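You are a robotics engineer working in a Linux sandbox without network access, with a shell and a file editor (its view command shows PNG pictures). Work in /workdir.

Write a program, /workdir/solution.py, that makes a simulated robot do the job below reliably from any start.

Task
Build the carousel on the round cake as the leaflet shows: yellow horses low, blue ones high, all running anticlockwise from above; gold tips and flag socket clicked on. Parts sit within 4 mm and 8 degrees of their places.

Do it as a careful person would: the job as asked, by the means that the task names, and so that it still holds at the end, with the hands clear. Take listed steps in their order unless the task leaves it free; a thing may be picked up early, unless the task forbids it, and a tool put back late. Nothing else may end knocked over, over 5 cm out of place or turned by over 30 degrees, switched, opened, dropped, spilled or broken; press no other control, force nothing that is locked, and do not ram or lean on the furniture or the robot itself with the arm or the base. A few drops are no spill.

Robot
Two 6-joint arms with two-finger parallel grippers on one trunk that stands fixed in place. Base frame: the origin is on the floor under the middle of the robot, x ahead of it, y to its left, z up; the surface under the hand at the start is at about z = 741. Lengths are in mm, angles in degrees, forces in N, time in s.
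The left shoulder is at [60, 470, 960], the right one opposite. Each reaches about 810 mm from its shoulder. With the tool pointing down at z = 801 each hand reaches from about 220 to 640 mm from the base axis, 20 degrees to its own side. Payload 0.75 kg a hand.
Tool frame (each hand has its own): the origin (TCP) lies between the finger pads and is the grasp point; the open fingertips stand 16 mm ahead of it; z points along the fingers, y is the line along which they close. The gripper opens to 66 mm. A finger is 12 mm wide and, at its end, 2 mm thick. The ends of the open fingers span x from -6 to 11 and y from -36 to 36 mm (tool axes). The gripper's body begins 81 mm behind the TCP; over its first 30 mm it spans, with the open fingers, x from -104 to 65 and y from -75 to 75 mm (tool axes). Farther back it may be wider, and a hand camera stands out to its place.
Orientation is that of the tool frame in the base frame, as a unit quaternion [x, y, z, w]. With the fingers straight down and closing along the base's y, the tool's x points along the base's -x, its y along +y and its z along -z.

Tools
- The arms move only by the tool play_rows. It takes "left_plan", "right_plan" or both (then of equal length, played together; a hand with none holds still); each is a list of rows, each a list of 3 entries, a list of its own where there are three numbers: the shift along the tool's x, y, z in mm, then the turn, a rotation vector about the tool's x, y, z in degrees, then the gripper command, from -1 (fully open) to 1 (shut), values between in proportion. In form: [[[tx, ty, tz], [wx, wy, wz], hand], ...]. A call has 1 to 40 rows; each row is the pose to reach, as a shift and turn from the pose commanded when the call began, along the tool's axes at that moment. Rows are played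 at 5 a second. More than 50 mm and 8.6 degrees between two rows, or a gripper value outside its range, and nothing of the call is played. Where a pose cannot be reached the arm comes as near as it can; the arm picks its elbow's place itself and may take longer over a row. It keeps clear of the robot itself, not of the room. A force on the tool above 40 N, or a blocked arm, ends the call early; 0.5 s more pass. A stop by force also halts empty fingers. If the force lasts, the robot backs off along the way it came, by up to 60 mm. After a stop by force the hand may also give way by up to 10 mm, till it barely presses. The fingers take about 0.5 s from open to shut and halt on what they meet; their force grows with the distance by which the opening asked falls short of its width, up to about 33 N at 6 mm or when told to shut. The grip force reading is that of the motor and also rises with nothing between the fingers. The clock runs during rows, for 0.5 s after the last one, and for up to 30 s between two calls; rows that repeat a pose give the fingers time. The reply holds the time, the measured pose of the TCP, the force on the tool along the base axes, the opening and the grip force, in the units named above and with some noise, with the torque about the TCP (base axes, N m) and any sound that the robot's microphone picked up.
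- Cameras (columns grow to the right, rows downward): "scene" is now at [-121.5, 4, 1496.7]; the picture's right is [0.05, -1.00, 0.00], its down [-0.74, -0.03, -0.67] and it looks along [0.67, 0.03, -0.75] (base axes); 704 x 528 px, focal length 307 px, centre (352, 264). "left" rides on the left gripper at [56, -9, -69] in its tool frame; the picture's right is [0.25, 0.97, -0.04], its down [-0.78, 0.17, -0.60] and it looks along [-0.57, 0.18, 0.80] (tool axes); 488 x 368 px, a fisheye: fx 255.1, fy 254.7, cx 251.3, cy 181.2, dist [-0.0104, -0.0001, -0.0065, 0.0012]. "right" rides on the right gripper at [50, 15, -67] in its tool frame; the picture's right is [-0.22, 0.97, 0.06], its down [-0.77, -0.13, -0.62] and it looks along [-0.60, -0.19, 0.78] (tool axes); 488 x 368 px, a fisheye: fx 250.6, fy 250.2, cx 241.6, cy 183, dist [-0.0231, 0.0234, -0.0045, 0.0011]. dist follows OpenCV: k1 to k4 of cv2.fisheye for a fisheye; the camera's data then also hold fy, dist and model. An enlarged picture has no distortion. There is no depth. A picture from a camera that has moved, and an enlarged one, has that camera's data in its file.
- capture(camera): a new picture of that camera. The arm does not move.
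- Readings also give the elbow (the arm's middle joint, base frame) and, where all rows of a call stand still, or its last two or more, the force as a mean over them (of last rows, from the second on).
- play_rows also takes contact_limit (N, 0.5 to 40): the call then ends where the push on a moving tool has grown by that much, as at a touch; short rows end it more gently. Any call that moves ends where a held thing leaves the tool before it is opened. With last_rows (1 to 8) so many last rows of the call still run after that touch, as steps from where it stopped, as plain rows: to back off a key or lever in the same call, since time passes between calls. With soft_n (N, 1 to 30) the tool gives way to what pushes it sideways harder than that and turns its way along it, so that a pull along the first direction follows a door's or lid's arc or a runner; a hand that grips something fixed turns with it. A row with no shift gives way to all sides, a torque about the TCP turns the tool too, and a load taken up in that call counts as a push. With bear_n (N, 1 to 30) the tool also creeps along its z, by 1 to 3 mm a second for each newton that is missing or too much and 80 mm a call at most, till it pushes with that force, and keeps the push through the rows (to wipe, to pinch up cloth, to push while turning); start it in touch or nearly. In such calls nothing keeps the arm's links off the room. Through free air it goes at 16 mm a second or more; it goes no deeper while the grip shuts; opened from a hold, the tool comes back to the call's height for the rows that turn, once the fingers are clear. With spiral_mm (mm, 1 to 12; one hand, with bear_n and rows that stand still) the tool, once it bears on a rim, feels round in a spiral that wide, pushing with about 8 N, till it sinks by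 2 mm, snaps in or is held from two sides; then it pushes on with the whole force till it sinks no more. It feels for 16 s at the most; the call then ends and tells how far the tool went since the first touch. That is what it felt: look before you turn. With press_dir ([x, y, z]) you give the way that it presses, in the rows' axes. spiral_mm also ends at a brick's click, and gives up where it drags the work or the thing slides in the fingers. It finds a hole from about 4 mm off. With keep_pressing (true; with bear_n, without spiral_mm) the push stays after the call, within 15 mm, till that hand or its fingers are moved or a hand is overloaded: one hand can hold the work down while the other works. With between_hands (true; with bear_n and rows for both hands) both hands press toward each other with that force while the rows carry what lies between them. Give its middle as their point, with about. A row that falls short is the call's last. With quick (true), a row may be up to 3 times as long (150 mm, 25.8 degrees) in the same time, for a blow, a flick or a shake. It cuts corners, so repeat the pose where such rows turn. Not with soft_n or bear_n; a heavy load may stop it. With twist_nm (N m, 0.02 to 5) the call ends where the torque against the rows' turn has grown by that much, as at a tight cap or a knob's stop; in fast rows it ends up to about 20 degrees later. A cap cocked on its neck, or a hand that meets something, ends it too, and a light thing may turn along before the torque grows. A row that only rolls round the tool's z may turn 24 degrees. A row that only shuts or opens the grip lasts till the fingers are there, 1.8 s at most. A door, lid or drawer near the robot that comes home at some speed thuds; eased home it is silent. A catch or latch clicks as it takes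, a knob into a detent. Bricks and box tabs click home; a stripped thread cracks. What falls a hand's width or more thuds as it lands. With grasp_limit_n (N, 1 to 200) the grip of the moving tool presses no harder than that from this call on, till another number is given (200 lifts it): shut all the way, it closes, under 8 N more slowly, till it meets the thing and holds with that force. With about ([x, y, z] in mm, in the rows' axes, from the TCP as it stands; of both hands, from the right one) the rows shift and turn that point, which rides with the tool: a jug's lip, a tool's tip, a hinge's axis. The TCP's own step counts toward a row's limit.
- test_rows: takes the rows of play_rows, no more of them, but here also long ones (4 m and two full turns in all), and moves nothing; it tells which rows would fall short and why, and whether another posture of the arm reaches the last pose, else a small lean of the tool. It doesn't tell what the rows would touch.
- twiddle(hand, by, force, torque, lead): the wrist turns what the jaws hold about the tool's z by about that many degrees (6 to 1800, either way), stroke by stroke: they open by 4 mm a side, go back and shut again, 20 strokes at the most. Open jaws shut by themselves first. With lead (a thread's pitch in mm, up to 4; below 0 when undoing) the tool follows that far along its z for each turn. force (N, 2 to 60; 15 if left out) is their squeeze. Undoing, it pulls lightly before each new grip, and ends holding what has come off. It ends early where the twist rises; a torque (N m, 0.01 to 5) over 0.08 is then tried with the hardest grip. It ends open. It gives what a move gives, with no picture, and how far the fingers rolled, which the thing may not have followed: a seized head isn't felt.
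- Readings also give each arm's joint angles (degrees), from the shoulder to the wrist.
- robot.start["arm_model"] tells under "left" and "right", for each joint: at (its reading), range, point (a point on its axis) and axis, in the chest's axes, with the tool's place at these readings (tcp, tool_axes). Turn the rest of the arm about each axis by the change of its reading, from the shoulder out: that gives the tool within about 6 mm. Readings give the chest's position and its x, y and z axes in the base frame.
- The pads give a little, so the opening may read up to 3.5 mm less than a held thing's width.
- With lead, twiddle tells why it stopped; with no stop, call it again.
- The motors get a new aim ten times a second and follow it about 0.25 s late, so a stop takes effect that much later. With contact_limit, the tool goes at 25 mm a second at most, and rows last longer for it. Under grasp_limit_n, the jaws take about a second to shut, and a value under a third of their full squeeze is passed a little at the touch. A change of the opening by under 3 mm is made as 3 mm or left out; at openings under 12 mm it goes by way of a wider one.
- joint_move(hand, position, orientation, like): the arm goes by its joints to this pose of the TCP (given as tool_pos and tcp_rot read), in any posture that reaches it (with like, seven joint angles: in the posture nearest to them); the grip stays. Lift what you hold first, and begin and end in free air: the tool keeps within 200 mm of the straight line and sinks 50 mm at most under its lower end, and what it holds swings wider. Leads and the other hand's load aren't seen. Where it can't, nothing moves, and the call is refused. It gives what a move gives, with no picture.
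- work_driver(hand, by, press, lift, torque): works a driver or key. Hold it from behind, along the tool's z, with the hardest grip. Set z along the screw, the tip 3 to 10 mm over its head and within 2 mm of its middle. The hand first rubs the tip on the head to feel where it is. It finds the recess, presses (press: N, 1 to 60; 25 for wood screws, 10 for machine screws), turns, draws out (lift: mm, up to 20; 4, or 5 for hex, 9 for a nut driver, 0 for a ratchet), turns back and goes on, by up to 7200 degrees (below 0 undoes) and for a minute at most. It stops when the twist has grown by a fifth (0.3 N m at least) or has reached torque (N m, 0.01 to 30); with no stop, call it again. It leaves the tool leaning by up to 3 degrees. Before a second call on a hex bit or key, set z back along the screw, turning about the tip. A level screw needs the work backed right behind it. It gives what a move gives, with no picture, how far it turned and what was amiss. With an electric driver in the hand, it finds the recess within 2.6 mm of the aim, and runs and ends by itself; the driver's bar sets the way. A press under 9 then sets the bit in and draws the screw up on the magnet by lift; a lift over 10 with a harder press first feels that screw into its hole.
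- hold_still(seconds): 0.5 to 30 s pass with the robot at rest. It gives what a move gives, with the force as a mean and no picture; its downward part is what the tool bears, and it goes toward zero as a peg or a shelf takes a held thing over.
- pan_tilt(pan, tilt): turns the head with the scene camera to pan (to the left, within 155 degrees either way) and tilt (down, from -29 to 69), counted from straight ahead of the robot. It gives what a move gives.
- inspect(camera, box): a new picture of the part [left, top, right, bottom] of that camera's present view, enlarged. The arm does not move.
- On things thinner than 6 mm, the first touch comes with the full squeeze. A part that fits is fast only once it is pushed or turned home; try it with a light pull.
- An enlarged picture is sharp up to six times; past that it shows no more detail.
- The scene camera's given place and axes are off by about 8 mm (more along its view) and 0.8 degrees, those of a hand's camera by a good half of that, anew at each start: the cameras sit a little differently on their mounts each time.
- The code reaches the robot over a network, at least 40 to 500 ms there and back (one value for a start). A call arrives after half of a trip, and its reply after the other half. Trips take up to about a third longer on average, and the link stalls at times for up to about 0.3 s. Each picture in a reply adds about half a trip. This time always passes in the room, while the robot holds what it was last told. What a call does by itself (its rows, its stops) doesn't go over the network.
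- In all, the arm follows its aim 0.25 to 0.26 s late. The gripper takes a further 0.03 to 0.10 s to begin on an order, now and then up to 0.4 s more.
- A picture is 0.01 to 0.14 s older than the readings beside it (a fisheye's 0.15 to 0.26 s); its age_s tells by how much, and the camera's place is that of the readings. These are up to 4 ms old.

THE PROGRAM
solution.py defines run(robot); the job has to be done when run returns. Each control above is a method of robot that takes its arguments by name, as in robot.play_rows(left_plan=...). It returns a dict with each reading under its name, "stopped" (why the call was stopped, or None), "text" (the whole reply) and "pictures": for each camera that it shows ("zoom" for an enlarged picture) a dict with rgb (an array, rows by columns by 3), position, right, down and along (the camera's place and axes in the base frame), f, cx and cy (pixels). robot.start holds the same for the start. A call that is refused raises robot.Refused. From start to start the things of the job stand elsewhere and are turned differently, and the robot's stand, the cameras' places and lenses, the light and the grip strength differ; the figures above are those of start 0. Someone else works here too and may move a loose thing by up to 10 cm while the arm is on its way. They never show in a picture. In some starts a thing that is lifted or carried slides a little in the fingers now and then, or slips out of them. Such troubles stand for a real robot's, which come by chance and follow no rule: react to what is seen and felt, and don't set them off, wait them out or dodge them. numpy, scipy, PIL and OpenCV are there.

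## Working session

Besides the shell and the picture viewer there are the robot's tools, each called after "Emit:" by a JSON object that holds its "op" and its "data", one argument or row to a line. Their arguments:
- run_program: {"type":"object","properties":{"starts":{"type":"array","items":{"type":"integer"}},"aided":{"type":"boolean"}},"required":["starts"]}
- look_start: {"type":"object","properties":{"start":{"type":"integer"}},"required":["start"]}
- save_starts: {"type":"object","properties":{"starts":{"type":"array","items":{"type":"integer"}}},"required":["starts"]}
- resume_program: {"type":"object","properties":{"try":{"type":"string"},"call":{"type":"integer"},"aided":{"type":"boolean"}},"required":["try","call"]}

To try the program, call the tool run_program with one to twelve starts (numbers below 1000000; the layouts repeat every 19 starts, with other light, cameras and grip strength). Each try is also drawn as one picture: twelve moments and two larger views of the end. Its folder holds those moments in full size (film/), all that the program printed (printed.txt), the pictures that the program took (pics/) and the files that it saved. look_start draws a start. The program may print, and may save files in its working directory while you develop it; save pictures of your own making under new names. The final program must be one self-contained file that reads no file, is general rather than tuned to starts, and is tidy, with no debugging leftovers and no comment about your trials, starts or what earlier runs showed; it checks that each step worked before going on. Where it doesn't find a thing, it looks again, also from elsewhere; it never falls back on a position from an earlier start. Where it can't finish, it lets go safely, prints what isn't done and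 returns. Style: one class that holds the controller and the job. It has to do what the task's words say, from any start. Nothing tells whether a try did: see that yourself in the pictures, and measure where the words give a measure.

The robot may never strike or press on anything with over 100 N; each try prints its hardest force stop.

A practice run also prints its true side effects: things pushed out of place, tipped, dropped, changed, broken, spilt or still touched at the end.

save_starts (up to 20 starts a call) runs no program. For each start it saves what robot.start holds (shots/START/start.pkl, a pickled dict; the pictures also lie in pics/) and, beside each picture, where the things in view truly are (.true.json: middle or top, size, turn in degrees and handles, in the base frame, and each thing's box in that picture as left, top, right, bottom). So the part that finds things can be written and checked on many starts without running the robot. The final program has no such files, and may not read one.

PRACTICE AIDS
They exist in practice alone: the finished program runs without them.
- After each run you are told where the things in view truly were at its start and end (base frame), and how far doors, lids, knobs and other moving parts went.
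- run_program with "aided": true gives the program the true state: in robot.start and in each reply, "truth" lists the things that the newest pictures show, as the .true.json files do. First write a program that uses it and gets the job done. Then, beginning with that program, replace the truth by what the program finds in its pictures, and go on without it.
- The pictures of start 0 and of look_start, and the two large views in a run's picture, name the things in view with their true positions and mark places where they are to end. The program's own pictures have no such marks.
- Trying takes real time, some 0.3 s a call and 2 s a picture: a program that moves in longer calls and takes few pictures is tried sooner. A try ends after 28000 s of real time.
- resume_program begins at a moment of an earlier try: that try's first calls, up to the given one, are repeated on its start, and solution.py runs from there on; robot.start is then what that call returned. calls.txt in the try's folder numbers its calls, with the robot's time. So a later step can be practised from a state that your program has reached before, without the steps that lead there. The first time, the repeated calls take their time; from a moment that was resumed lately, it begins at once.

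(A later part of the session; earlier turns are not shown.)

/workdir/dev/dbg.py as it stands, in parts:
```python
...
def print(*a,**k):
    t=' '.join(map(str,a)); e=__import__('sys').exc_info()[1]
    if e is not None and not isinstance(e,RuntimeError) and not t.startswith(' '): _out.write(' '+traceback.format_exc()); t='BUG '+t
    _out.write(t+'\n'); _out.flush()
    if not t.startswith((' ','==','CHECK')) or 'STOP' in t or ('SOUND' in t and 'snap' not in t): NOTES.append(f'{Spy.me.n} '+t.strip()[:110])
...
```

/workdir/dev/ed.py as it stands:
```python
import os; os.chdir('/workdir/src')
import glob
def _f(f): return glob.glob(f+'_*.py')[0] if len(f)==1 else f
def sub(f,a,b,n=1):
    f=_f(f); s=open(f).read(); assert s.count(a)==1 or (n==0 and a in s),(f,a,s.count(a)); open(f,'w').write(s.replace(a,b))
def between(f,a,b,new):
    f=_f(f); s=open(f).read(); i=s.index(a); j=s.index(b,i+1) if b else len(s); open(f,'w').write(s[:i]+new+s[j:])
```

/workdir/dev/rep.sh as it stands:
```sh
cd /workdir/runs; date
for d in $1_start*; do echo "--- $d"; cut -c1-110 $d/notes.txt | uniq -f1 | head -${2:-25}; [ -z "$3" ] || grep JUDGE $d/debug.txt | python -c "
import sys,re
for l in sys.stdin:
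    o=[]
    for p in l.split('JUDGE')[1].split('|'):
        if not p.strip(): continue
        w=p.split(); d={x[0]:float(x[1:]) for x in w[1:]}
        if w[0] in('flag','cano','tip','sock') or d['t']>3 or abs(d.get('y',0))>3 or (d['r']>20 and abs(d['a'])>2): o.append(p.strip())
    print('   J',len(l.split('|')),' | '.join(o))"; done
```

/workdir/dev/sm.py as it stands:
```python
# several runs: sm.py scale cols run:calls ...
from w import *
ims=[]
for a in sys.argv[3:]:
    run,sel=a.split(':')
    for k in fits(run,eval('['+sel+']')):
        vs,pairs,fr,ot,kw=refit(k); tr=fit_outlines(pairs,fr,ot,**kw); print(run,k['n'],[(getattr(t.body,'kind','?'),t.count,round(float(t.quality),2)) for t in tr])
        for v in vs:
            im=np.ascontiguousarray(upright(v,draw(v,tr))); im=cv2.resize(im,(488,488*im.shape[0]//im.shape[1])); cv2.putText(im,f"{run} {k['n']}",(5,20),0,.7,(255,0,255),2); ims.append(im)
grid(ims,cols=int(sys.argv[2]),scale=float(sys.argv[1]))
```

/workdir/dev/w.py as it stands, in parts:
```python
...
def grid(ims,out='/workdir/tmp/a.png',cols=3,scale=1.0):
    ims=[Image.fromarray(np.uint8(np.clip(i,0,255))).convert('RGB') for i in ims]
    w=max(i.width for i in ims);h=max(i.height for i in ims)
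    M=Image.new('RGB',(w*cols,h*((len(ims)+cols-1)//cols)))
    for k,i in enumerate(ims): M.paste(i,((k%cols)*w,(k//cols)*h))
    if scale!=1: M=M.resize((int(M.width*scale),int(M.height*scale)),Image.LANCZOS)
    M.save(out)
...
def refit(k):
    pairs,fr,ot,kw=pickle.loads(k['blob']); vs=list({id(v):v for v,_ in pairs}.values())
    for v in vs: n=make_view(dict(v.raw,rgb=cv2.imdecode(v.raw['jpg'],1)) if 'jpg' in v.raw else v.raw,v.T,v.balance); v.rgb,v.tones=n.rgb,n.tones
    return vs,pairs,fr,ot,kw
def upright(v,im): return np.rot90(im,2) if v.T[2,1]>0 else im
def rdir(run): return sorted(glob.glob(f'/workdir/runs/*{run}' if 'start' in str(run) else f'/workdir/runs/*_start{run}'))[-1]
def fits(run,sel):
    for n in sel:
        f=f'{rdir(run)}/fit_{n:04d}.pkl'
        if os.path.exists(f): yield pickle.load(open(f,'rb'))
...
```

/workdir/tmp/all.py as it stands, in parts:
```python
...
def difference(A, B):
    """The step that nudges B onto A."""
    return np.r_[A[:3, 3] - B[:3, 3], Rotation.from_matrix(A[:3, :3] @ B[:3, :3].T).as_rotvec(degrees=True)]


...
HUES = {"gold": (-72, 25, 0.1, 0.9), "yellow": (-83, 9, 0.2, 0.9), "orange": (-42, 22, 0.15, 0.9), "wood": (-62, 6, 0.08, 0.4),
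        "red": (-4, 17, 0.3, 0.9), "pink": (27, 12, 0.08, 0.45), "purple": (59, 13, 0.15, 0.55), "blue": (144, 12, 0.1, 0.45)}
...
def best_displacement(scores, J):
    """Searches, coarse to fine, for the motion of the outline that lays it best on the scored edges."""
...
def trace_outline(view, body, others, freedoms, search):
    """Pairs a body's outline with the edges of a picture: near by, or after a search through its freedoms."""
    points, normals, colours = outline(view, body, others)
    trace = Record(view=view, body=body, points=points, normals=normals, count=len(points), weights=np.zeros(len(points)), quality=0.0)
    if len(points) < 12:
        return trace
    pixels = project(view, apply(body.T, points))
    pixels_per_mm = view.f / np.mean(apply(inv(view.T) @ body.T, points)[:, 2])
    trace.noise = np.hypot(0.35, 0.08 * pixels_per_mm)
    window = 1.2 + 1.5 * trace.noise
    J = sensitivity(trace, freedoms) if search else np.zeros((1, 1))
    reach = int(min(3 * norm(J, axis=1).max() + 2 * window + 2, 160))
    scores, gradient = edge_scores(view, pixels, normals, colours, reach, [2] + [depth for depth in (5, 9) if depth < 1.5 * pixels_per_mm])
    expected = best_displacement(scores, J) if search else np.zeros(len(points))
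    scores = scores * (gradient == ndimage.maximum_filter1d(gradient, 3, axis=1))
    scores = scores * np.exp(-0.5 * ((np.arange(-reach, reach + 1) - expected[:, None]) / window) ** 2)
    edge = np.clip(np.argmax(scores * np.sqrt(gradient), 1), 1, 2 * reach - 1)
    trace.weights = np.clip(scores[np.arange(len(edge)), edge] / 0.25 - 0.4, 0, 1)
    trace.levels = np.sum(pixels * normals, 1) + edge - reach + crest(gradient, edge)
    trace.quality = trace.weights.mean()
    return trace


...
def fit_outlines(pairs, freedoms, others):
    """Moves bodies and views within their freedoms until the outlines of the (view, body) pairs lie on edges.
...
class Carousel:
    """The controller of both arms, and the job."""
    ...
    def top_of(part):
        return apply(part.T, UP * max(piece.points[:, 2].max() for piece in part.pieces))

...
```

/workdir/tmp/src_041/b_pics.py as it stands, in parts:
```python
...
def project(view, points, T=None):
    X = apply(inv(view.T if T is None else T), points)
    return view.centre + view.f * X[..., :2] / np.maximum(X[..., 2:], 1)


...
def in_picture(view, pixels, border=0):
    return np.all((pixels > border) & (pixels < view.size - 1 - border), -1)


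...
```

Emit:
{"op": "run_program", "data": {
  "starts": [92,93,94,95,96,97,103,101],
  "aided": true
}}

```text
start 92: the program ran to its end; ended at 1880 s after 1116 calls; force stops 0; side effects: none; picture: runs/045_start92/film.png
truly, at the start (base frame, mm): round mint cake middle [442.0, 17.0, 776.0], turned 149.0 degrees; striped column middle [375.0, -245.0, 834.0], turned -166.0 degrees; carousel pole middle [520.0, 452.0, 815.0], turned -97.0 degrees; short spacer middle [439.0, 377.0, 769.0], turned -96.0 degrees; sugar horse middle [310.0, 358.0, 785.0], turned 112.0 degrees; carousel pole middle [528.0, 395.0, 815.0], turned -82.0 degrees; tall spacer middle [456.0, 415.0, 779.0], turned -128.0 degrees; sugar horse middle [363.0, 384.0, 785.0], turned -71.0 degrees; carousel pole middle [535.0, 333.0, 815.0], turned -114.0 degrees; short spacer middle [455.0, 337.0, 769.0], turned 174.0 degrees; sugar horse middle [324.0, 287.0, 785.0], turned -156.0 degrees; carousel pole middle [547.0, 281.0, 815.0], turned -55.0 degrees; tall spacer middle [479.0, 286.0, 779.0], turned -2.0 degrees; sugar horse middle [411.0, 288.0, 785.0], turned -59.0 degrees; carousel canopy middle [481.0, -302.0, 783.0], turned -54.0 degrees; sugar flag middle [384.0, -411.0, 770.0], turned -88.0 degrees
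truly, at the end (base frame, mm): round mint cake middle [442.0, 17.0, 776.0], turned 149.0 degrees; striped column middle [442.0, 16.0, 866.0], turned 126.0 degrees; carousel pole middle [382.0, 2.0, 848.0], turned -92.0 degrees; short spacer middle [381.0, 2.0, 816.0], turned -153.0 degrees; sugar horse middle [381.0, 2.0, 845.0], turned -76.0 degrees; carousel pole middle [502.0, 32.0, 848.0], turned 174.0 degrees; tall spacer middle [427.0, 77.0, 826.0], turned -153.0 degrees; sugar horse middle [427.0, 78.0, 864.0], turned -166.0 degrees; carousel pole middle [426.0, 77.0, 848.0], turned 122.0 degrees; short spacer middle [502.0, 32.0, 816.0], turned -54.0 degrees; sugar horse middle [502.0, 32.0, 845.0], turned 104.0 degrees; carousel pole middle [457.0, -44.0, 848.0], turned -87.0 degrees; tall spacer middle [457.0, -45.0, 826.0], turned -25.0 degrees; sugar horse middle [457.0, -44.0, 864.0], turned 16.0 degrees; carousel canopy middle [442.0, 17.0, 922.0], turned 59.0 degrees; sugar flag middle [444.0, 20.0, 987.0], turned 60.0 degrees
18 notes

start 93: the program ran to its end; ended at 1863 s after 1169 calls; force stops 0; side effects: none; picture: runs/045_start93/film.png
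truly, at the start (base frame, mm): round mint cake middle [388.0, 33.0, 789.0], turned 61.0 degrees; striped column middle [405.0, -226.0, 848.0], turned -36.0 degrees; carousel pole middle [654.0, 362.0, 829.0], turned -109.0 degrees; short spacer middle [534.0, 334.0, 782.0], turned 153.0 degrees; sugar horse middle [425.0, 394.0, 798.0], turned -42.0 degrees; carousel pole middle [634.0, 308.0, 829.0], turned -95.0 degrees; tall spacer middle [592.0, 375.0, 791.0], turned 114.0 degrees; sugar horse middle [492.0, 383.0, 798.0], turned -76.0 degrees; carousel pole middle [616.0, 251.0, 829.0], turned -109.0 degrees; short spacer middle [534.0, 266.0, 782.0], turned -116.0 degrees; sugar horse middle [465.0, 270.0, 798.0], turned -52.0 degrees; carousel pole middle [596.0, 196.0, 829.0], turned -107.0 degrees; tall spacer middle [509.0, 234.0, 791.0], turned 177.0 degrees; sugar horse middle [393.0, 304.0, 798.0], turned 13.0 degrees; carousel canopy middle [435.0, -370.0, 796.0], turned 166.0 degrees; sugar flag middle [310.0, -367.0, 783.0], turned -124.0 degrees
truly, at the end (base frame, mm): round mint cake middle [388.0, 33.0, 789.0], turned 61.0 degrees; striped column middle [388.0, 32.0, 881.0], turned 14.0 degrees; carousel pole middle [406.0, -29.0, 862.0], turned -63.0 degrees; short spacer middle [326.0, 16.0, 830.0], turned 77.0 degrees; sugar horse middle [326.0, 16.0, 859.0], turned -74.0 degrees; carousel pole middle [326.0, 16.0, 862.0], turned -61.0 degrees; tall spacer middle [405.0, -28.0, 839.0], turned 169.0 degrees; sugar horse middle [405.0, -28.0, 879.0], turned 19.0 degrees; carousel pole middle [371.0, 94.0, 862.0], turned 73.0 degrees; short spacer middle [449.0, 50.0, 830.0], turned -87.0 degrees; sugar horse middle [449.0, 50.0, 859.0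], turned 106.0 degrees; carousel pole middle [449.0, 50.0, 862.0], turned 159.0 degrees; tall spacer middle [370.0, 94.0, 839.0], turned 74.0 degrees; sugar horse middle [371.0, 94.0, 879.0], turned -164.0 degrees; carousel canopy middle [387.0, 32.0, 938.0], turned -120.0 degrees; sugar flag middle [388.0, 29.0, 1004.0], turned -117.0 degrees
20 notes

start 94: the program ran to its end; ended at 2350 s after 1217 calls; force stops 0; side effects: none; picture: runs/045_start94/film.png
truly, at the start (base frame, mm): round mint cake middle [485.0, -72.0, 777.0], turned 16.0 degrees; striped column middle [407.0, -303.0, 837.0], turned -164.0 degrees; carousel pole middle [623.0, 326.0, 818.0], turned -92.0 degrees; short spacer middle [525.0, 277.0, 770.0], turned 19.0 degrees; sugar horse middle [387.0, 290.0, 786.0], turned 5.0 degrees; carousel pole middle [621.0, 262.0, 818.0], turned -92.0 degrees; tall spacer middle [525.0, 338.0, 780.0], turned -52.0 degrees; sugar horse middle [387.0, 194.0, 786.0], turned -17.0 degrees; carousel pole middle [620.0, 203.0, 818.0], turned -119.0 degrees; short spacer middle [530.0, 189.0, 770.0], turned -102.0 degrees; sugar horse middle [471.0, 194.0, 786.0], turned -162.0 degrees; carousel pole middle [613.0, 147.0, 818.0], turned -92.0 degrees; tall spacer middle [522.0, 131.0, 780.0], turned 0.0 degrees; sugar horse middle [468.0, 311.0, 786.0], turned -134.0 degrees; carousel canopy middle [533.0, -366.0, 785.0], turned 123.0 degrees; sugar flag middle [424.0, -475.0, 771.0], turned -85.0 degrees
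truly, at the end (base frame, mm): round mint cake middle [485.0, -72.0, 777.0], turned 16.0 degrees; striped column middle [485.0, -72.0, 871.0], turned 115.0 degrees; carousel pole middle [516.0, -15.0, 852.0], turned -98.0 degrees; short spacer middle [428.0, -41.0, 819.0], turned 0.0 degrees; sugar horse middle [542.0, -103.0, 849.0], turned 62.0 degrees; carousel pole middle [542.0, -103.0, 852.0], turned -175.0 degrees; tall spacer middle [454.0, -129.0, 829.0], turned -9.0 degrees; sugar horse middle [454.0, -130.0, 869.0], turned -31.0 degrees; carousel pole middle [428.0, -41.0, 852.0], turned 162.0 degrees; short spacer middle [542.0, -103.0, 819.0], turned -29.0 degrees; sugar horse middle [429.0, -41.0, 849.0], turned -119.0 degrees; carousel pole middle [454.0, -129.0, 852.0], turned -137.0 degrees; tall spacer middle [516.0, -15.0, 829.0], turned -83.0 degrees; sugar horse middle [516.0, -15.0, 869.0], turned 150.0 degrees; carousel canopy middle [485.0, -72.0, 929.0], turned -164.0 degrees; sugar flag middle [489.0, -71.0, 997.0], turned 16.0 degrees
21 notes

start 95: the program ran to its end; ended at 2437 s after 1303 calls; force stops 0; side effects: none; picture: runs/045_start95/film.png
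truly, at the start (base frame, mm): round mint cake middle [489.0, 93.0, 779.0], turned 83.0 degrees; striped column middle [442.0, -189.0, 836.0], turned 117.0 degrees; carousel pole middle [512.0, 506.0, 818.0], turned -80.0 degrees; short spacer middle [466.0, 427.0, 772.0], turned -29.0 degrees; sugar horse middle [395.0, 431.0, 788.0], turned 153.0 degrees; carousel pole middle [523.0, 446.0, 818.0], turned -80.0 degrees; tall spacer middle [466.0, 486.0, 782.0], turned 106.0 degrees; sugar horse middle [318.0, 433.0, 788.0], turned 75.0 degrees; carousel pole middle [533.0, 390.0, 818.0], turned -80.0 degrees; short spacer middle [442.0, 383.0, 772.0], turned 142.0 degrees; sugar horse middle [337.0, 332.0, 788.0], turned -50.0 degrees; carousel pole middle [537.0, 337.0, 818.0], turned -80.0 degrees; tall spacer middle [456.0, 323.0, 782.0], turned 118.0 degrees; sugar horse middle [395.0, 324.0, 788.0], turned -50.0 degrees; carousel canopy middle [571.0, -260.0, 786.0], turned 77.0 degrees; sugar flag middle [457.0, -354.0, 773.0], turned -85.0 degrees
truly, at the end (base frame, mm): round mint cake middle [489.0, 93.0, 779.0], turned 83.0 degrees; striped column middle [489.0, 93.0, 869.0], turned 162.0 degrees; short spacer middle [440.0, 55.0, 819.0], turned -180.0 degrees; sugar horse middle [537.0, 132.0, 848.0], turned 125.0 degrees; carousel pole middle [527.0, 44.0, 850.0], turned -106.0 degrees; tall spacer middle [451.0, 141.0, 828.0], turned 38.0 degrees; sugar horse middle [451.0, 142.0, 867.0], turned -142.0 degrees; carousel pole middle [441.0, 55.0, 850.0], turned -40.0 degrees; short spacer middle [537.0, 131.0, 819.0], turned 40.0 degrees; sugar horse middle [440.0, 55.0, 848.0], turned -51.0 degrees; carousel pole middle [450.0, 142.0, 850.0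], turned -2.0 degrees; tall spacer middle [527.0, 45.0, 828.0], turned -103.0 degrees; sugar horse middle [527.0, 45.0, 867.0], turned 37.0 degrees; carousel canopy middle [488.0, 94.0, 924.0], turned 84.0 degrees; sugar flag middle [489.0, 97.0, 989.0], turned 85.0 degrees; pole tip middle [527.0, 44.0, 921.0], turned 16.0 degrees
20 notes

start 96: the program ran to its end; ended at 1858 s after 1140 calls; force stops 0; side effects: none; picture: runs/045_start96/film.png
truly, at the start (base frame, mm): round mint cake middle [458.0, -51.0, 769.0], turned 99.0 degrees; striped column middle [467.0, -253.0, 826.0], turned 116.0 degrees; carousel pole middle [646.0, 242.0, 807.0], turned -115.0 degrees; short spacer middle [559.0, 239.0, 762.0], turned 2.0 degrees; sugar horse middle [456.0, 303.0, 778.0], turned -118.0 degrees; carousel pole middle [618.0, 191.0, 807.0], turned -153.0 degrees; tall spacer middle [567.0, 289.0, 772.0], turned 26.0 degrees; sugar horse middle [378.0, 189.0, 778.0], turned 97.0 degrees; carousel pole middle [597.0, 134.0, 807.0], turned -132.0 degrees; short spacer middle [515.0, 144.0, 762.0], turned -107.0 degrees; sugar horse middle [512.0, 290.0, 778.0], turned -62.0 degrees; carousel pole middle [570.0, 89.0, 807.0], turned -115.0 degrees; tall spacer middle [520.0, 107.0, 772.0], turned -135.0 degrees; sugar horse middle [439.0, 187.0, 778.0], turned -135.0 degrees; carousel canopy middle [548.0, -368.0, 776.0], turned -67.0 degrees; sugar flag middle [401.0, -403.0, 763.0], turned -111.0 degrees
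truly, at the end (base frame, mm): round mint cake middle [458.0, -52.0, 769.0], turned 99.0 degrees; striped column middle [458.0, -52.0, 858.0], turned 43.0 degrees; carousel pole middle [494.0, -2.0, 839.0], turned -117.0 degrees; short spacer middle [407.0, -16.0, 808.0], turned -143.0 degrees; sugar horse middle [408.0, -16.0, 837.0], turned -122.0 degrees; carousel pole middle [422.0, -101.0, 839.0], turned 156.0 degrees; tall spacer middle [421.0, -101.0, 818.0], turned 76.0 degrees; sugar horse middle [421.0, -101.0, 856.0], turned -36.0 degrees; carousel pole middle [408.0, -16.0, 839.0], turned -115.0 degrees; short spacer middle [507.0, -88.0, 808.0], turned -62.0 degrees; sugar horse middle [507.0, -88.0, 837.0], turned 55.0 degrees; carousel pole middle [508.0, -87.0, 839.0], turned -93.0 degrees; tall spacer middle [494.0, -2.0, 818.0], turned 148.0 degrees; sugar horse middle [495.0, -2.0, 856.0], turned 143.0 degrees; carousel canopy middle [458.0, -51.0, 913.0], turned 11.0 degrees; sugar flag middle [455.0, -53.0, 977.0], turned -172.0 degrees
13 notes

start 97: the program ran to its end; ended at 1631 s after 1004 calls; force stops 0; side effects: none; picture: runs/045_start97/film.png
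truly, at the start (base frame, mm): round mint cake middle [391.0, 51.0, 781.0], turned -75.0 degrees; striped column middle [375.0, -213.0, 838.0], turned -177.0 degrees; carousel pole middle [464.0, 459.0, 820.0], turned -76.0 degrees; short spacer middle [390.0, 371.0, 773.0], turned 17.0 degrees; sugar horse middle [349.0, 395.0, 789.0], turned -142.0 degrees; carousel pole middle [479.0, 403.0, 820.0], turned -76.0 degrees; tall spacer middle [382.0, 436.0, 783.0], turned -59.0 degrees; sugar horse middle [259.0, 380.0, 789.0], turned -152.0 degrees; carousel pole middle [493.0, 347.0, 820.0], turned -76.0 degrees; short spacer middle [423.0, 308.0, 773.0], turned 148.0 degrees; sugar horse middle [290.0, 289.0, 789.0], turned 130.0 degrees; carousel pole middle [507.0, 291.0, 820.0], turned -72.0 degrees; tall spacer middle [444.0, 283.0, 783.0], turned 100.0 degrees; sugar horse middle [357.0, 285.0, 789.0], turned 165.0 degrees; carousel canopy middle [490.0, -250.0, 788.0], turned -102.0 degrees; sugar flag middle [405.0, -378.0, 774.0], turned -83.0 degrees
truly, at the end (base frame, mm): round mint cake middle [391.0, 51.0, 781.0], turned -75.0 degrees; striped column middle [391.0, 51.0, 871.0], turned -64.0 degrees; carousel pole middle [337.0, 82.0, 852.0], turned -109.0 degrees; short spacer middle [337.0, 82.0, 821.0], turned -49.0 degrees; sugar horse middle [446.0, 20.0, 850.0], turned 59.0 degrees; carousel pole middle [446.0, 21.0, 852.0], turned 156.0 degrees; tall spacer middle [423.0, 106.0, 830.0], turned -30.0 degrees; sugar horse middle [359.0, -3.0, 869.0], turned -33.0 degrees; carousel pole middle [422.0, 106.0, 852.0], turned 150.0 degrees; short spacer middle [446.0, 20.0, 821.0], turned 137.0 degrees; sugar horse middle [337.0, 82.0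, 850.0], turned -121.0 degrees; carousel pole middle [359.0, -3.0, 852.0], turned -112.0 degrees; tall spacer middle [359.0, -3.0, 830.0], turned 69.0 degrees; sugar horse middle [422.0, 105.0, 869.0], turned 150.0 degrees; carousel canopy middle [392.0, 51.0, 928.0], turned 15.0 degrees; sugar flag middle [395.0, 51.0, 993.0], turned 15.0 degrees
19 notes

start 103: the program ran to its end; ended at 2065 s after 1180 calls; force stops 0; side effects: none; picture: runs/045_start103/film.png
truly, at the start (base frame, mm): round mint cake middle [510.0, -9.0, 769.0], turned 178.0 degrees; striped column middle [361.0, -254.0, 825.0], turned 87.0 degrees; carousel pole middle [671.0, 396.0, 807.0], turned -99.0 degrees; short spacer middle [569.0, 346.0, 762.0], turned 170.0 degrees; sugar horse middle [466.0, 395.0, 777.0], turned -94.0 degrees; carousel pole middle [663.0, 338.0, 807.0], turned -72.0 degrees; tall spacer middle [580.0, 402.0, 771.0], turned 155.0 degrees; sugar horse middle [509.0, 391.0, 777.0], turned 79.0 degrees; carousel pole middle [654.0, 282.0, 807.0], turned -65.0 degrees; short spacer middle [594.0, 288.0, 762.0], turned -141.0 degrees; sugar horse middle [491.0, 269.0, 777.0], turned 119.0 degrees; carousel pole middle [639.0, 228.0, 807.0], turned -90.0 degrees; tall spacer middle [566.0, 263.0, 771.0], turned -178.0 degrees; sugar horse middle [437.0, 288.0, 777.0], turned -84.0 degrees; carousel canopy middle [471.0, -335.0, 776.0], turned -79.0 degrees; sugar flag middle [345.0, -417.0, 762.0], turned -83.0 degrees
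truly, at the end (base frame, mm): round mint cake middle [510.0, -9.0, 769.0], turned 178.0 degrees; striped column middle [510.0, -9.0, 857.0], turned 166.0 degrees; carousel pole middle [552.0, -54.0, 839.0], turned -104.0 degrees; short spacer middle [556.0, 32.0, 808.0], turned 84.0 degrees; sugar horse middle [465.0, -51.0, 836.0], turned -48.0 degrees; carousel pole middle [555.0, 33.0, 839.0], turned -147.0 degrees; tall spacer middle [552.0, -53.0, 817.0], turned 55.0 degrees; sugar horse middle [552.0, -54.0, 855.0], turned 39.0 degrees; carousel pole middle [469.0, 36.0, 839.0], turned -148.0 degrees; short spacer middle [465.0, -51.0, 808.0], turned -119.0 degrees; sugar horse middle [556.0, 32.0, 836.0], turned 132.0 degrees; carousel pole middle [465.0, -51.0, 839.0], turned -126.0 degrees; tall spacer middle [469.0, 36.0, 817.0], turned 165.0 degrees; sugar horse middle [469.0, 36.0, 855.0], turned -134.0 degrees; carousel canopy middle [511.0, -9.0, 912.0], turned -92.0 degrees; sugar flag middle [511.0, -6.0, 976.0], turned 87.0 degrees
17 notes

start 101: the program ran to its end; ended at 2314 s after 1192 calls; force stops 0; side effects: none; picture: runs/045_start101/film.png
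truly, at the start (base frame, mm): round mint cake middle [506.0, -31.0, 772.0], turned -109.0 degrees; striped column middle [460.0, -233.0, 831.0], turned 167.0 degrees; carousel pole middle [608.0, 423.0, 812.0], turned -85.0 degrees; short spacer middle [399.0, -224.0, 764.0], turned 27.0 degrees; sugar horse middle [456.0, 281.0, 780.0], turned 37.0 degrees; carousel pole middle [613.0, 363.0, 812.0], turned -108.0 degrees; tall spacer middle [537.0, 431.0, 774.0], turned -175.0 degrees; sugar horse middle [370.0, 381.0, 780.0], turned -110.0 degrees; carousel pole middle [618.0, 305.0, 812.0], turned -85.0 degrees; short spacer middle [430.0, -401.0, 764.0], turned -85.0 degrees; sugar horse middle [379.0, 277.0, 780.0], turned -76.0 degrees; carousel pole middle [624.0, 246.0, 812.0], turned -106.0 degrees; tall spacer middle [538.0, 250.0, 774.0], turned -39.0 degrees; sugar horse middle [451.0, 398.0, 780.0], turned 166.0 degrees; carousel canopy middle [566.0, -323.0, 779.0], turned 39.0 degrees; sugar flag middle [472.0, -403.0, 765.0], turned -86.0 degrees
truly, at the end (base frame, mm): round mint cake middle [506.0, -32.0, 772.0], turned -109.0 degrees; striped column middle [506.0, -32.0, 864.0], turned -97.0 degrees; carousel pole middle [448.0, -59.0, 845.0], turned -142.0 degrees; short spacer middle [564.0, -3.0, 813.0], turned -45.0 degrees; sugar horse middle [448.0, -60.0, 842.0], turned -67.0 degrees; carousel pole middle [563.0, -3.0, 845.0], turned 172.0 degrees; tall spacer middle [534.0, -89.0, 822.0], turned 160.0 degrees; sugar horse middle [534.0, -89.0, 862.0], turned 28.0 degrees; carousel pole middle [477.0, 25.0, 845.0], turned -75.0 degrees; short spacer middle [448.0, -60.0, 813.0], turned -20.0 degrees; sugar horse middle [564.0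, -4.0, 842.0], turned 117.0 degrees; carousel pole middle [534.0, -88.0, 845.0], turned 171.0 degrees; tall spacer middle [477.0, 26.0, 822.0], turned -42.0 degrees; sugar horse middle [477.0, 26.0, 862.0], turned -154.0 degrees; carousel canopy middle [506.0, -32.0, 922.0], turned 72.0 degrees; sugar flag middle [508.0, -29.0, 988.0], turned 73.0 degrees
15 notes
```

```bash
cd /workdir/dev; sh rep.sh 045 50 1 | grep -v 'SLIDE\|has slid'
```

```text
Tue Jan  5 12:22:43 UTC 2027
--- 045_start101
925 corrected canopy
1191 The carousel is built.
1192 DONE 20 2313.3
   J 15 cano r0 a-26 z150 t0 y1 | flag r4 a30 z216 t5 y2
--- 045_start103
1179 The carousel is built.
1180 DONE 20 2064.2
   J 15 hors r62 a0 z86 t0 y-4 | cano r1 a-43 z143 t0 y0 | flag r3 a29 z207 t4 y-1
--- 045_start92
1115 The carousel is built.
1116 DONE 20 1879.9
   J 15 cano r0 a-14 z146 t0 y0 | flag r4 a42 z211 t5 y1
--- 045_start93
299 UNSEEN 299 4.8 [-0.7 -0.   0.5  0.2  0.1 -0.2] [0.32]
310 pole: the pole could not be made out over its place
330 STOP 330 stopped in row 4 (left hand): the held thing left the tool; the commanded pose is now the measure
330 lose pole [367.  99. 828.] play
347 lose pole [367.  99. 788.] check_seat
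347 pole: the pole is not in its place
367 spot pole [414. 180. 824.] up 0.0 like 0.59 q 0.99 merit 1.08
367 search pole missing 0 cpu 9.2
403 pole: the pole could not be made out over its place
1168 Not done: a tip has not clicked on.
1169 DONE 20 1862.2
   J 15 pole r63 a-0 z73 t180 | cano r1 a29 z149 t0 y-1 | flag r4 a-16 z215 t4 y2
--- 045_start94
832 lose canopy [ 533. -363.  765.] look_at_part
832 canopy: the canopy is not where it was seen
837 spot canopy [ 507. -379.  765.] up 1.0 like 0.66 q 0.99 merit 1.20
1164 BAD blue horse [  0.   -0.6   0.7  -0.1  -0.1 -10.9] [1. 1. 1.]
1203 turned blue horse [ 0.5 -1.8  0.  -0.5  0.2 -2.4] [[0.96 0.94]] ([454.0, -130.0, 869.0], 0, -31.0, [846.0
1216 The carousel is built.
1217 DONE 20 2348.9
   J 15 cano r0 a29 z152 t0 y0 | flag r4 a43 z220 t5 y0
--- 045_start95
598 UNSEEN 598 11.4 [ 0.4  0.  -0.8 -0.1  0.  -0.8] [0.57]
685 yellow horse: the yellow horse stuck on its way down
1302 The carousel is built.
1303 DONE 20 2435.8
   J 15 cano r1 a7 z145 t0 y1 | flag r4 a-38 z210 t5 y2
--- 045_start96
1077 BAD blue horse [-0.4  0.2  0.7 -0.6 -0.4  8.2] [1. 1. 0.]
1125 turned blue horse [ 0.2  0.4  0.5  0.1  0.1 -0.4] [[0.97 0.  ]] ([495.0, -2.0, 856.0], 0, 143.0, [834.0, 
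1139 The carousel is built.
1140 DONE 20 1858.0
   J 15 hors r62 a0 z68 t0 y4 | cano r1 a36 z144 t0 y2 | flag r3 a-36 z208 t5 y-1
--- 045_start97
559 yellow horse: the yellow horse stuck on its way down
1003 The carousel is built.
1004 DONE 20 1630.3
   J 15 cano r1 a30 z147 t0 y0 | flag r4 a30 z212 t5 y0
```

```bash
cd /workdir/dev; grep -B6 -A28 'UNSEEN 299' ../runs/045_start93/debug.txt | cut -c1-170;  grep 'press' ../runs/045_start93/debug.txt | cut -c1-220; python sm.py 0.62 6 045_start93:297,305,307,314 | cut -c1-170; ls ../runs/045_start93/fit_0[23]* | sed 's/.*fit_//;s/.pkl//' | tr '\n' ' '
```

```text
CHECKPOINT pole 278 418.0
  vb 1.04 1.02
== 286 pole left cost 1.6 tilt 38 at [607. 256. 756.] cpu 1.4
SLIDE pole 17 5
  p 289 [607.6 256.1 755.7] [-0.5 -0.3 -0.5 -0.   0.1 -0. ] [1.]
  p 293 [608.8 256.4 755.6] [-1.  -0.3  0.2 -0.1  0.2 -0. ] [1.]
UNSEEN 299 4.8 [-0.7 -0.   0.5  0.2  0.1 -0.2] [0.32]
pole: the pole could not be made out over its place
 took 313 4.8 [-19.7  -0.2 -13.1  -0.   17.9  -0.3] [0.34]
 took 321 4.8 [-20.3  -0.5 -12.1  -0.1  19.7  -0.1] [0.74]
  j 329 [21.  -0.6 21.9] [-8.1  0.4] [0.1 0.8 0.  0.  1.  0. ] [-25.6  -0.4 -13.3   0.1  11.6  -0.2] g0.2
  STOP 330 stopped in row 4 (left hand): the held thing left the tool; the commanded pose is now the measured one
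lose pole [367.  99. 828.] play
lose pole [367.  99. 788.] check_seat
pole: the pole is not in its place
  vb 1.04 1.02
 survey 354 {'pole': 1} cpu 2.9
spot pole [414. 180. 824.] up 0.0 like 0.59 q 0.99 merit 1.08
  cand pole [446.  36. 824.] up 0.0 like 0.59 q 0.99 merit 1.08
  cand pole [421. 149. 824.] up 0.0 like 0.57 q 0.99 merit 1.06
  cand pole [453.   6. 824.] up 0.0 like 0.57 q 0.99 merit 1.06
search pole missing 0 cpu 9.2
== 367 pole left cost 1.8 tilt 50 at [414. 180. 824.] cpu 1.1
  p 370 [446.3  35.6 824. ] [ 1.4  0.8 -0.4  0.1 -0.1  0.1] [0.75]
  p 374 [446.5  35.7 824. ] [ 1.3  0.7 -0.3 -0.  -0.1  0.1] [0.72]
 took 378 4.8 [ 0.8  0.8 -1.3  0.3 -0.2  0. ] [0.96]
  j 389 [-3.   5.2 18.7] [ 3.  -3.4] [1.  0.7 0.  0.  1.  0.2] [ 4.5  1.  -0.1 -1.8  3.8  3.1] g0.3
pole: the pole could not be made out over its place
 took 404 2.6 [11.6  1.4  2.3 -0.2 11.8  1.3] [0.98]
 took 411 2.6 [11.9  0.9  1.6  0.7 14.6 -0.1] [0.91]
  j 419 [-0.3  5.3  7.9] [-3.7 -1.9] [1.  0.8 0.  0.  0.7 0. ] [14.3  0.9  0.4 -0.4 10.9  1. ] g0.1
  j 429 [-7.3  0.8  4.6] [3.3 0.1] [1.  0.6 0.  0.  0.9 0.5] [16.2  0.9  0.4  0.2 14.7  0.6] g0.9
  j 439 [-10.4  -1.1  -0.8] [4.8 0.6] [1.  0.9 0.  0.  0.9 0. ] [20.8  0.7  0.6  0.8 18.9  0.2] g0.7
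pole: the pole has slid in the fingers
 took 446 2.2 [21.3  0.4 -1.2  1.5 23.  -0.7] [0.96]
  press 938 True -2,-4,3@53.8 1,1,7@52.8 2,1,9@50.2 0,0,8@45.9 -1,-1,0@47.2
  press 977 True 2,4,6@53.5 -9,-11,4@51.8 -5,-7,7@49.4 -4,-4,8@44.9 3,3,0@46.0
  press 1023 True 0,0,2@52.8 0,1,6@51.5 0,-3,6@48.6 -1,-1,8@47.8 1,0,9@43.9 0,0,0@45.1
  press 1067 False 0,0,3@50.0 -2,-4,5@47.6 -1,-5,7@46.1 0,-4,10@45.5 -1,-6,12@45.0 0,3,16@45.0 0,2,18@44.7 0,0,21@44.5 0,-2,23@43.7 0,2,26@40.6 2,2,1@43.6
  press 1114 True -3,-6,-1@2.3 -7,-10,0@99.7 0,1,7@98.4 3,6,11@96.9 0,-1,12@96.4 -5,-8,11@96.0 -1,-1,18@99.2 -4,-7,-3@100.0
045_start93 297 [('pole', 240, 0.95)]
045_start93 307 [('pole', 394, 0.92), ('pole', 199, 0.02), ('pole', 31, 0.78), ('?', 0, 0.0), ('?', 54, 0.88), ('?', 50, 0.96)]
0203 0207 0212 0219 0223 0229 0239 0243 0247 0252 0260 0268 0272 0278 0289 0293 0297 0298 0299 0304 0307 0310 0311 0312 0313 0319 0320 0321 0326 0329 0334 0344 0347 0370 0374 0378 0383 0386 0389 0397 
```

```bash
cd /workdir/dev; python sm.py 0.62 5 045_start93:297,298,299,304,310,321 | cut -c1-170
```

```text
045_start93 297 [('pole', 240, 0.95)]
045_start93 298 [('pole', 180, 0.97)]
045_start93 299 [('pole', 137, 0.98)]
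045_start93 304 [('pole', 325, 0.61), ('pole', 231, 0.04), ('pole', 26, 0.81), ('?', 0, 0.0), ('?', 76, 0.95), ('?', 50, 0.96)]
045_start93 310 [('pole', 177, 0.93), ('pole', 121, 0.25), ('pole', 33, 0.8), ('?', 27, 1.0), ('?', 25, 0.86), ('?', 50, 0.96)]
045_start93 321 [('pole', 160, 0.74)]
```

View /workdir/tmp/a.png

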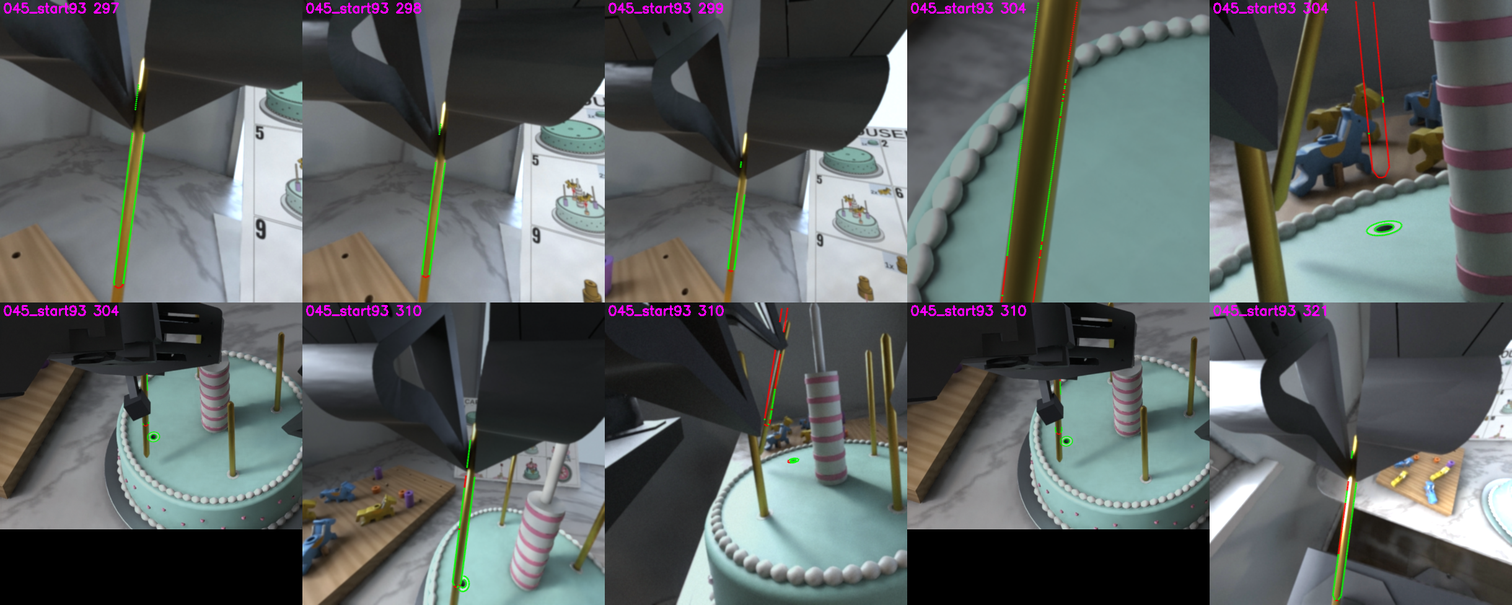

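```bash
cd /workdir/dev; grep -n -A4 'def in_picture\|def sample' ../src/b_pics.py; cat > e1.py <<'F'
from ed import *
sub('d','''    expected = best_displacement(scores, J) if search else np.zeros(len(points))
''','''    unseen = ~in_picture(view, pixels[:, None] + np.arange(-reach, reach + 1)[:, None] * normals[:, None])
    expected = best_displacement(np.where(unseen, HUES.get('out',0.3), scores), J) if search else np.zeros(len(points))
''')
F
python e1.py; cd /workdir/dev; cat > k39.py <<'F'
from w import *
for out in (0,.2,.3,.45):
  HUES['out']=out
  for k in fits('045_start93',[297,298,299,304,307,310,311,312,313]):
    vs,pairs,fr,ot,kw=refit(k); b=pairs[0][1]; T=b.T; tr=fit_outlines(pairs,fr,ot); P=fr[0].pivot
    print(out,k['n'],difference(inv(P)@b.T@inv(T)@P,np.eye(4))[[0,2,4]].round(1),[(round(float(t.quality),2),(e:=t.weights[t.points[:,2]<2.5]).size and round(float(e.mean()),1)) for t in tr if t.body is b])
ims=[]
L=open(rdir('045_start93')+'/debug.txt').read().splitlines()
for i,l in enumerate(L):
    if l.startswith('==') and 'spacer' in l:
        n=[int(x.split()[1]) for x in L[i:i+7] if x.startswith('  j')][:1]
        for k in fits('045_start93',n):
            vs,pairs,fr,ot,kw=refit(k); g=pairs[-1][1]; v=vs[0]; p=np.int32(project(v,Carousel.top_of(g))); r=int(v.f*9/norm(v.T[:3,3]-Carousel.top_of(g))); print(n,g.T[:2,3])
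            im=np.pad(v.rgb,((r,r),(r,r),(0,0)))[p[1]:p[1]+2*r,p[0]:p[0]+2*r]; ims.append(cv2.resize(np.ascontiguousarray(upright(v,im)),(300,300))*1.3)
grid(ims,cols=4)
F
python k39.py
```

```text
34:def in_picture(view, pixels, border=0):
35-    return np.all((pixels > border) & (pixels < view.size - 1 - border), -1)
36-
37-
38:def sample(image, pixels):
39-    return cv2.remap(image, np.asarray(pixels, np.float32), None, cv2.INTER_LINEAR, borderMode=cv2.BORDER_REPLICATE)
40-
41-
42-def patch(reach, step):
0 297 [0.9 0.6 3.2] [(0.95, 0.0)]
0 298 [1.4 5.  3.8] [(0.97, 0.0)]
0 299 [ 0.6 14.9  6.4] [(0.98, 0.2)]
0 304 [1.8 1.6 0.4] [(0.61, 0), (0.04, 0.1), (0.81, 0.1)]
0 307 [-0.4  5.1  2.7] [(0.92, 0), (0.02, 0.0), (0.78, 0.3)]
0 310 [ 2.4 20.3 12.2] [(0.93, 0.3), (0.25, 0.4), (0.8, 0.3)]
0 311 [-0.3 -0.8  2.3] [(0.93, 0.2)]
0 312 [ 0.2 -3.5  2.3] [(0.95, 0.4)]
0 313 [-0.  -7.4  0.2] [(0.97, 0.4)]
0.2 297 [0.9 0.6 3.2] [(0.95, 0.0)]
0.2 298 [1.4 5.  3.8] [(0.97, 0.0)]
0.2 299 [ 0.6 14.9  6.4] [(0.98, 0.2)]
0.2 304 [1.8 1.6 0.4] [(0.61, 0), (0.04, 0.1), (0.81, 0.1)]
0.2 307 [-0.4  5.1  2.7] [(0.92, 0), (0.02, 0.0), (0.78, 0.3)]
0.2 310 [ 3.6 20.7 13.1] [(0.94, 0.6), (0.53, 0.7), (0.8, 0.3)]
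0.2 311 [-0.3 -0.8  2.3] [(0.93, 0.2)]
0.2 312 [ 0.2 -3.5  2.3] [(0.95, 0.4)]
0.2 313 [ 0.2 -6.7  0.7] [(0.96, 0.2)]
0.3 297 [0.9 0.6 3.2] [(0.95, 0.0)]
0.3 298 [1.4 5.  3.8] [(0.97, 0.0)]
0.3 299 [ 0.6 14.9  6.4] [(0.98, 0.2)]
0.3 304 [1.8 1.6 0.4] [(0.61, 0), (0.04, 0.1), (0.81, 0.1)]
0.3 307 [-0.4  5.1  2.7] [(0.92, 0), (0.02, 0.0), (0.78, 0.3)]
0.3 310 [ 3.6 20.7 13.1] [(0.94, 0.6), (0.53, 0.7), (0.8, 0.3)]
0.3 311 [-0.3 -0.8  2.3] [(0.93, 0.2)]
0.3 312 [ 0.2 -3.5  2.3] [(0.95, 0.4)]
0.3 313 [-0.1 -7.5  0.2] [(0.97, 0.6)]
0.45 297 [0.9 0.6 3.2] [(0.95, 0.0)]
0.45 298 [1.5 5.1 3.9] [(0.97, 0.0)]
0.45 299 [ 0.6 14.9  6.5] [(0.98, 0.2)]
0.45 304 [1.8 1.6 0.4] [(0.61, 0), (0.04, 0.1), (0.81, 0.1)]
0.45 307 [-0.4  5.1  2.7] [(0.92, 0), (0.02, 0.0), (0.78, 0.3)]
0.45 310 [ 3.6 20.7 13.1] [(0.94, 0.6), (0.53, 0.7), (0.8, 0.3)]
0.45 311 [-0.3 -0.8  2.3] [(0.93, 0.2)]
0.45 312 [ 0.2 -3.5  2.3] [(0.95, 0.4)]
0.45 313 [ 0.2 -6.7  0.7] [(0.96, 0.2)]
[526] [402.64 -24.32]
[563] [445.54  55.19]
[614] [323.74  19.26]
[652] [366.91  98.12]
```

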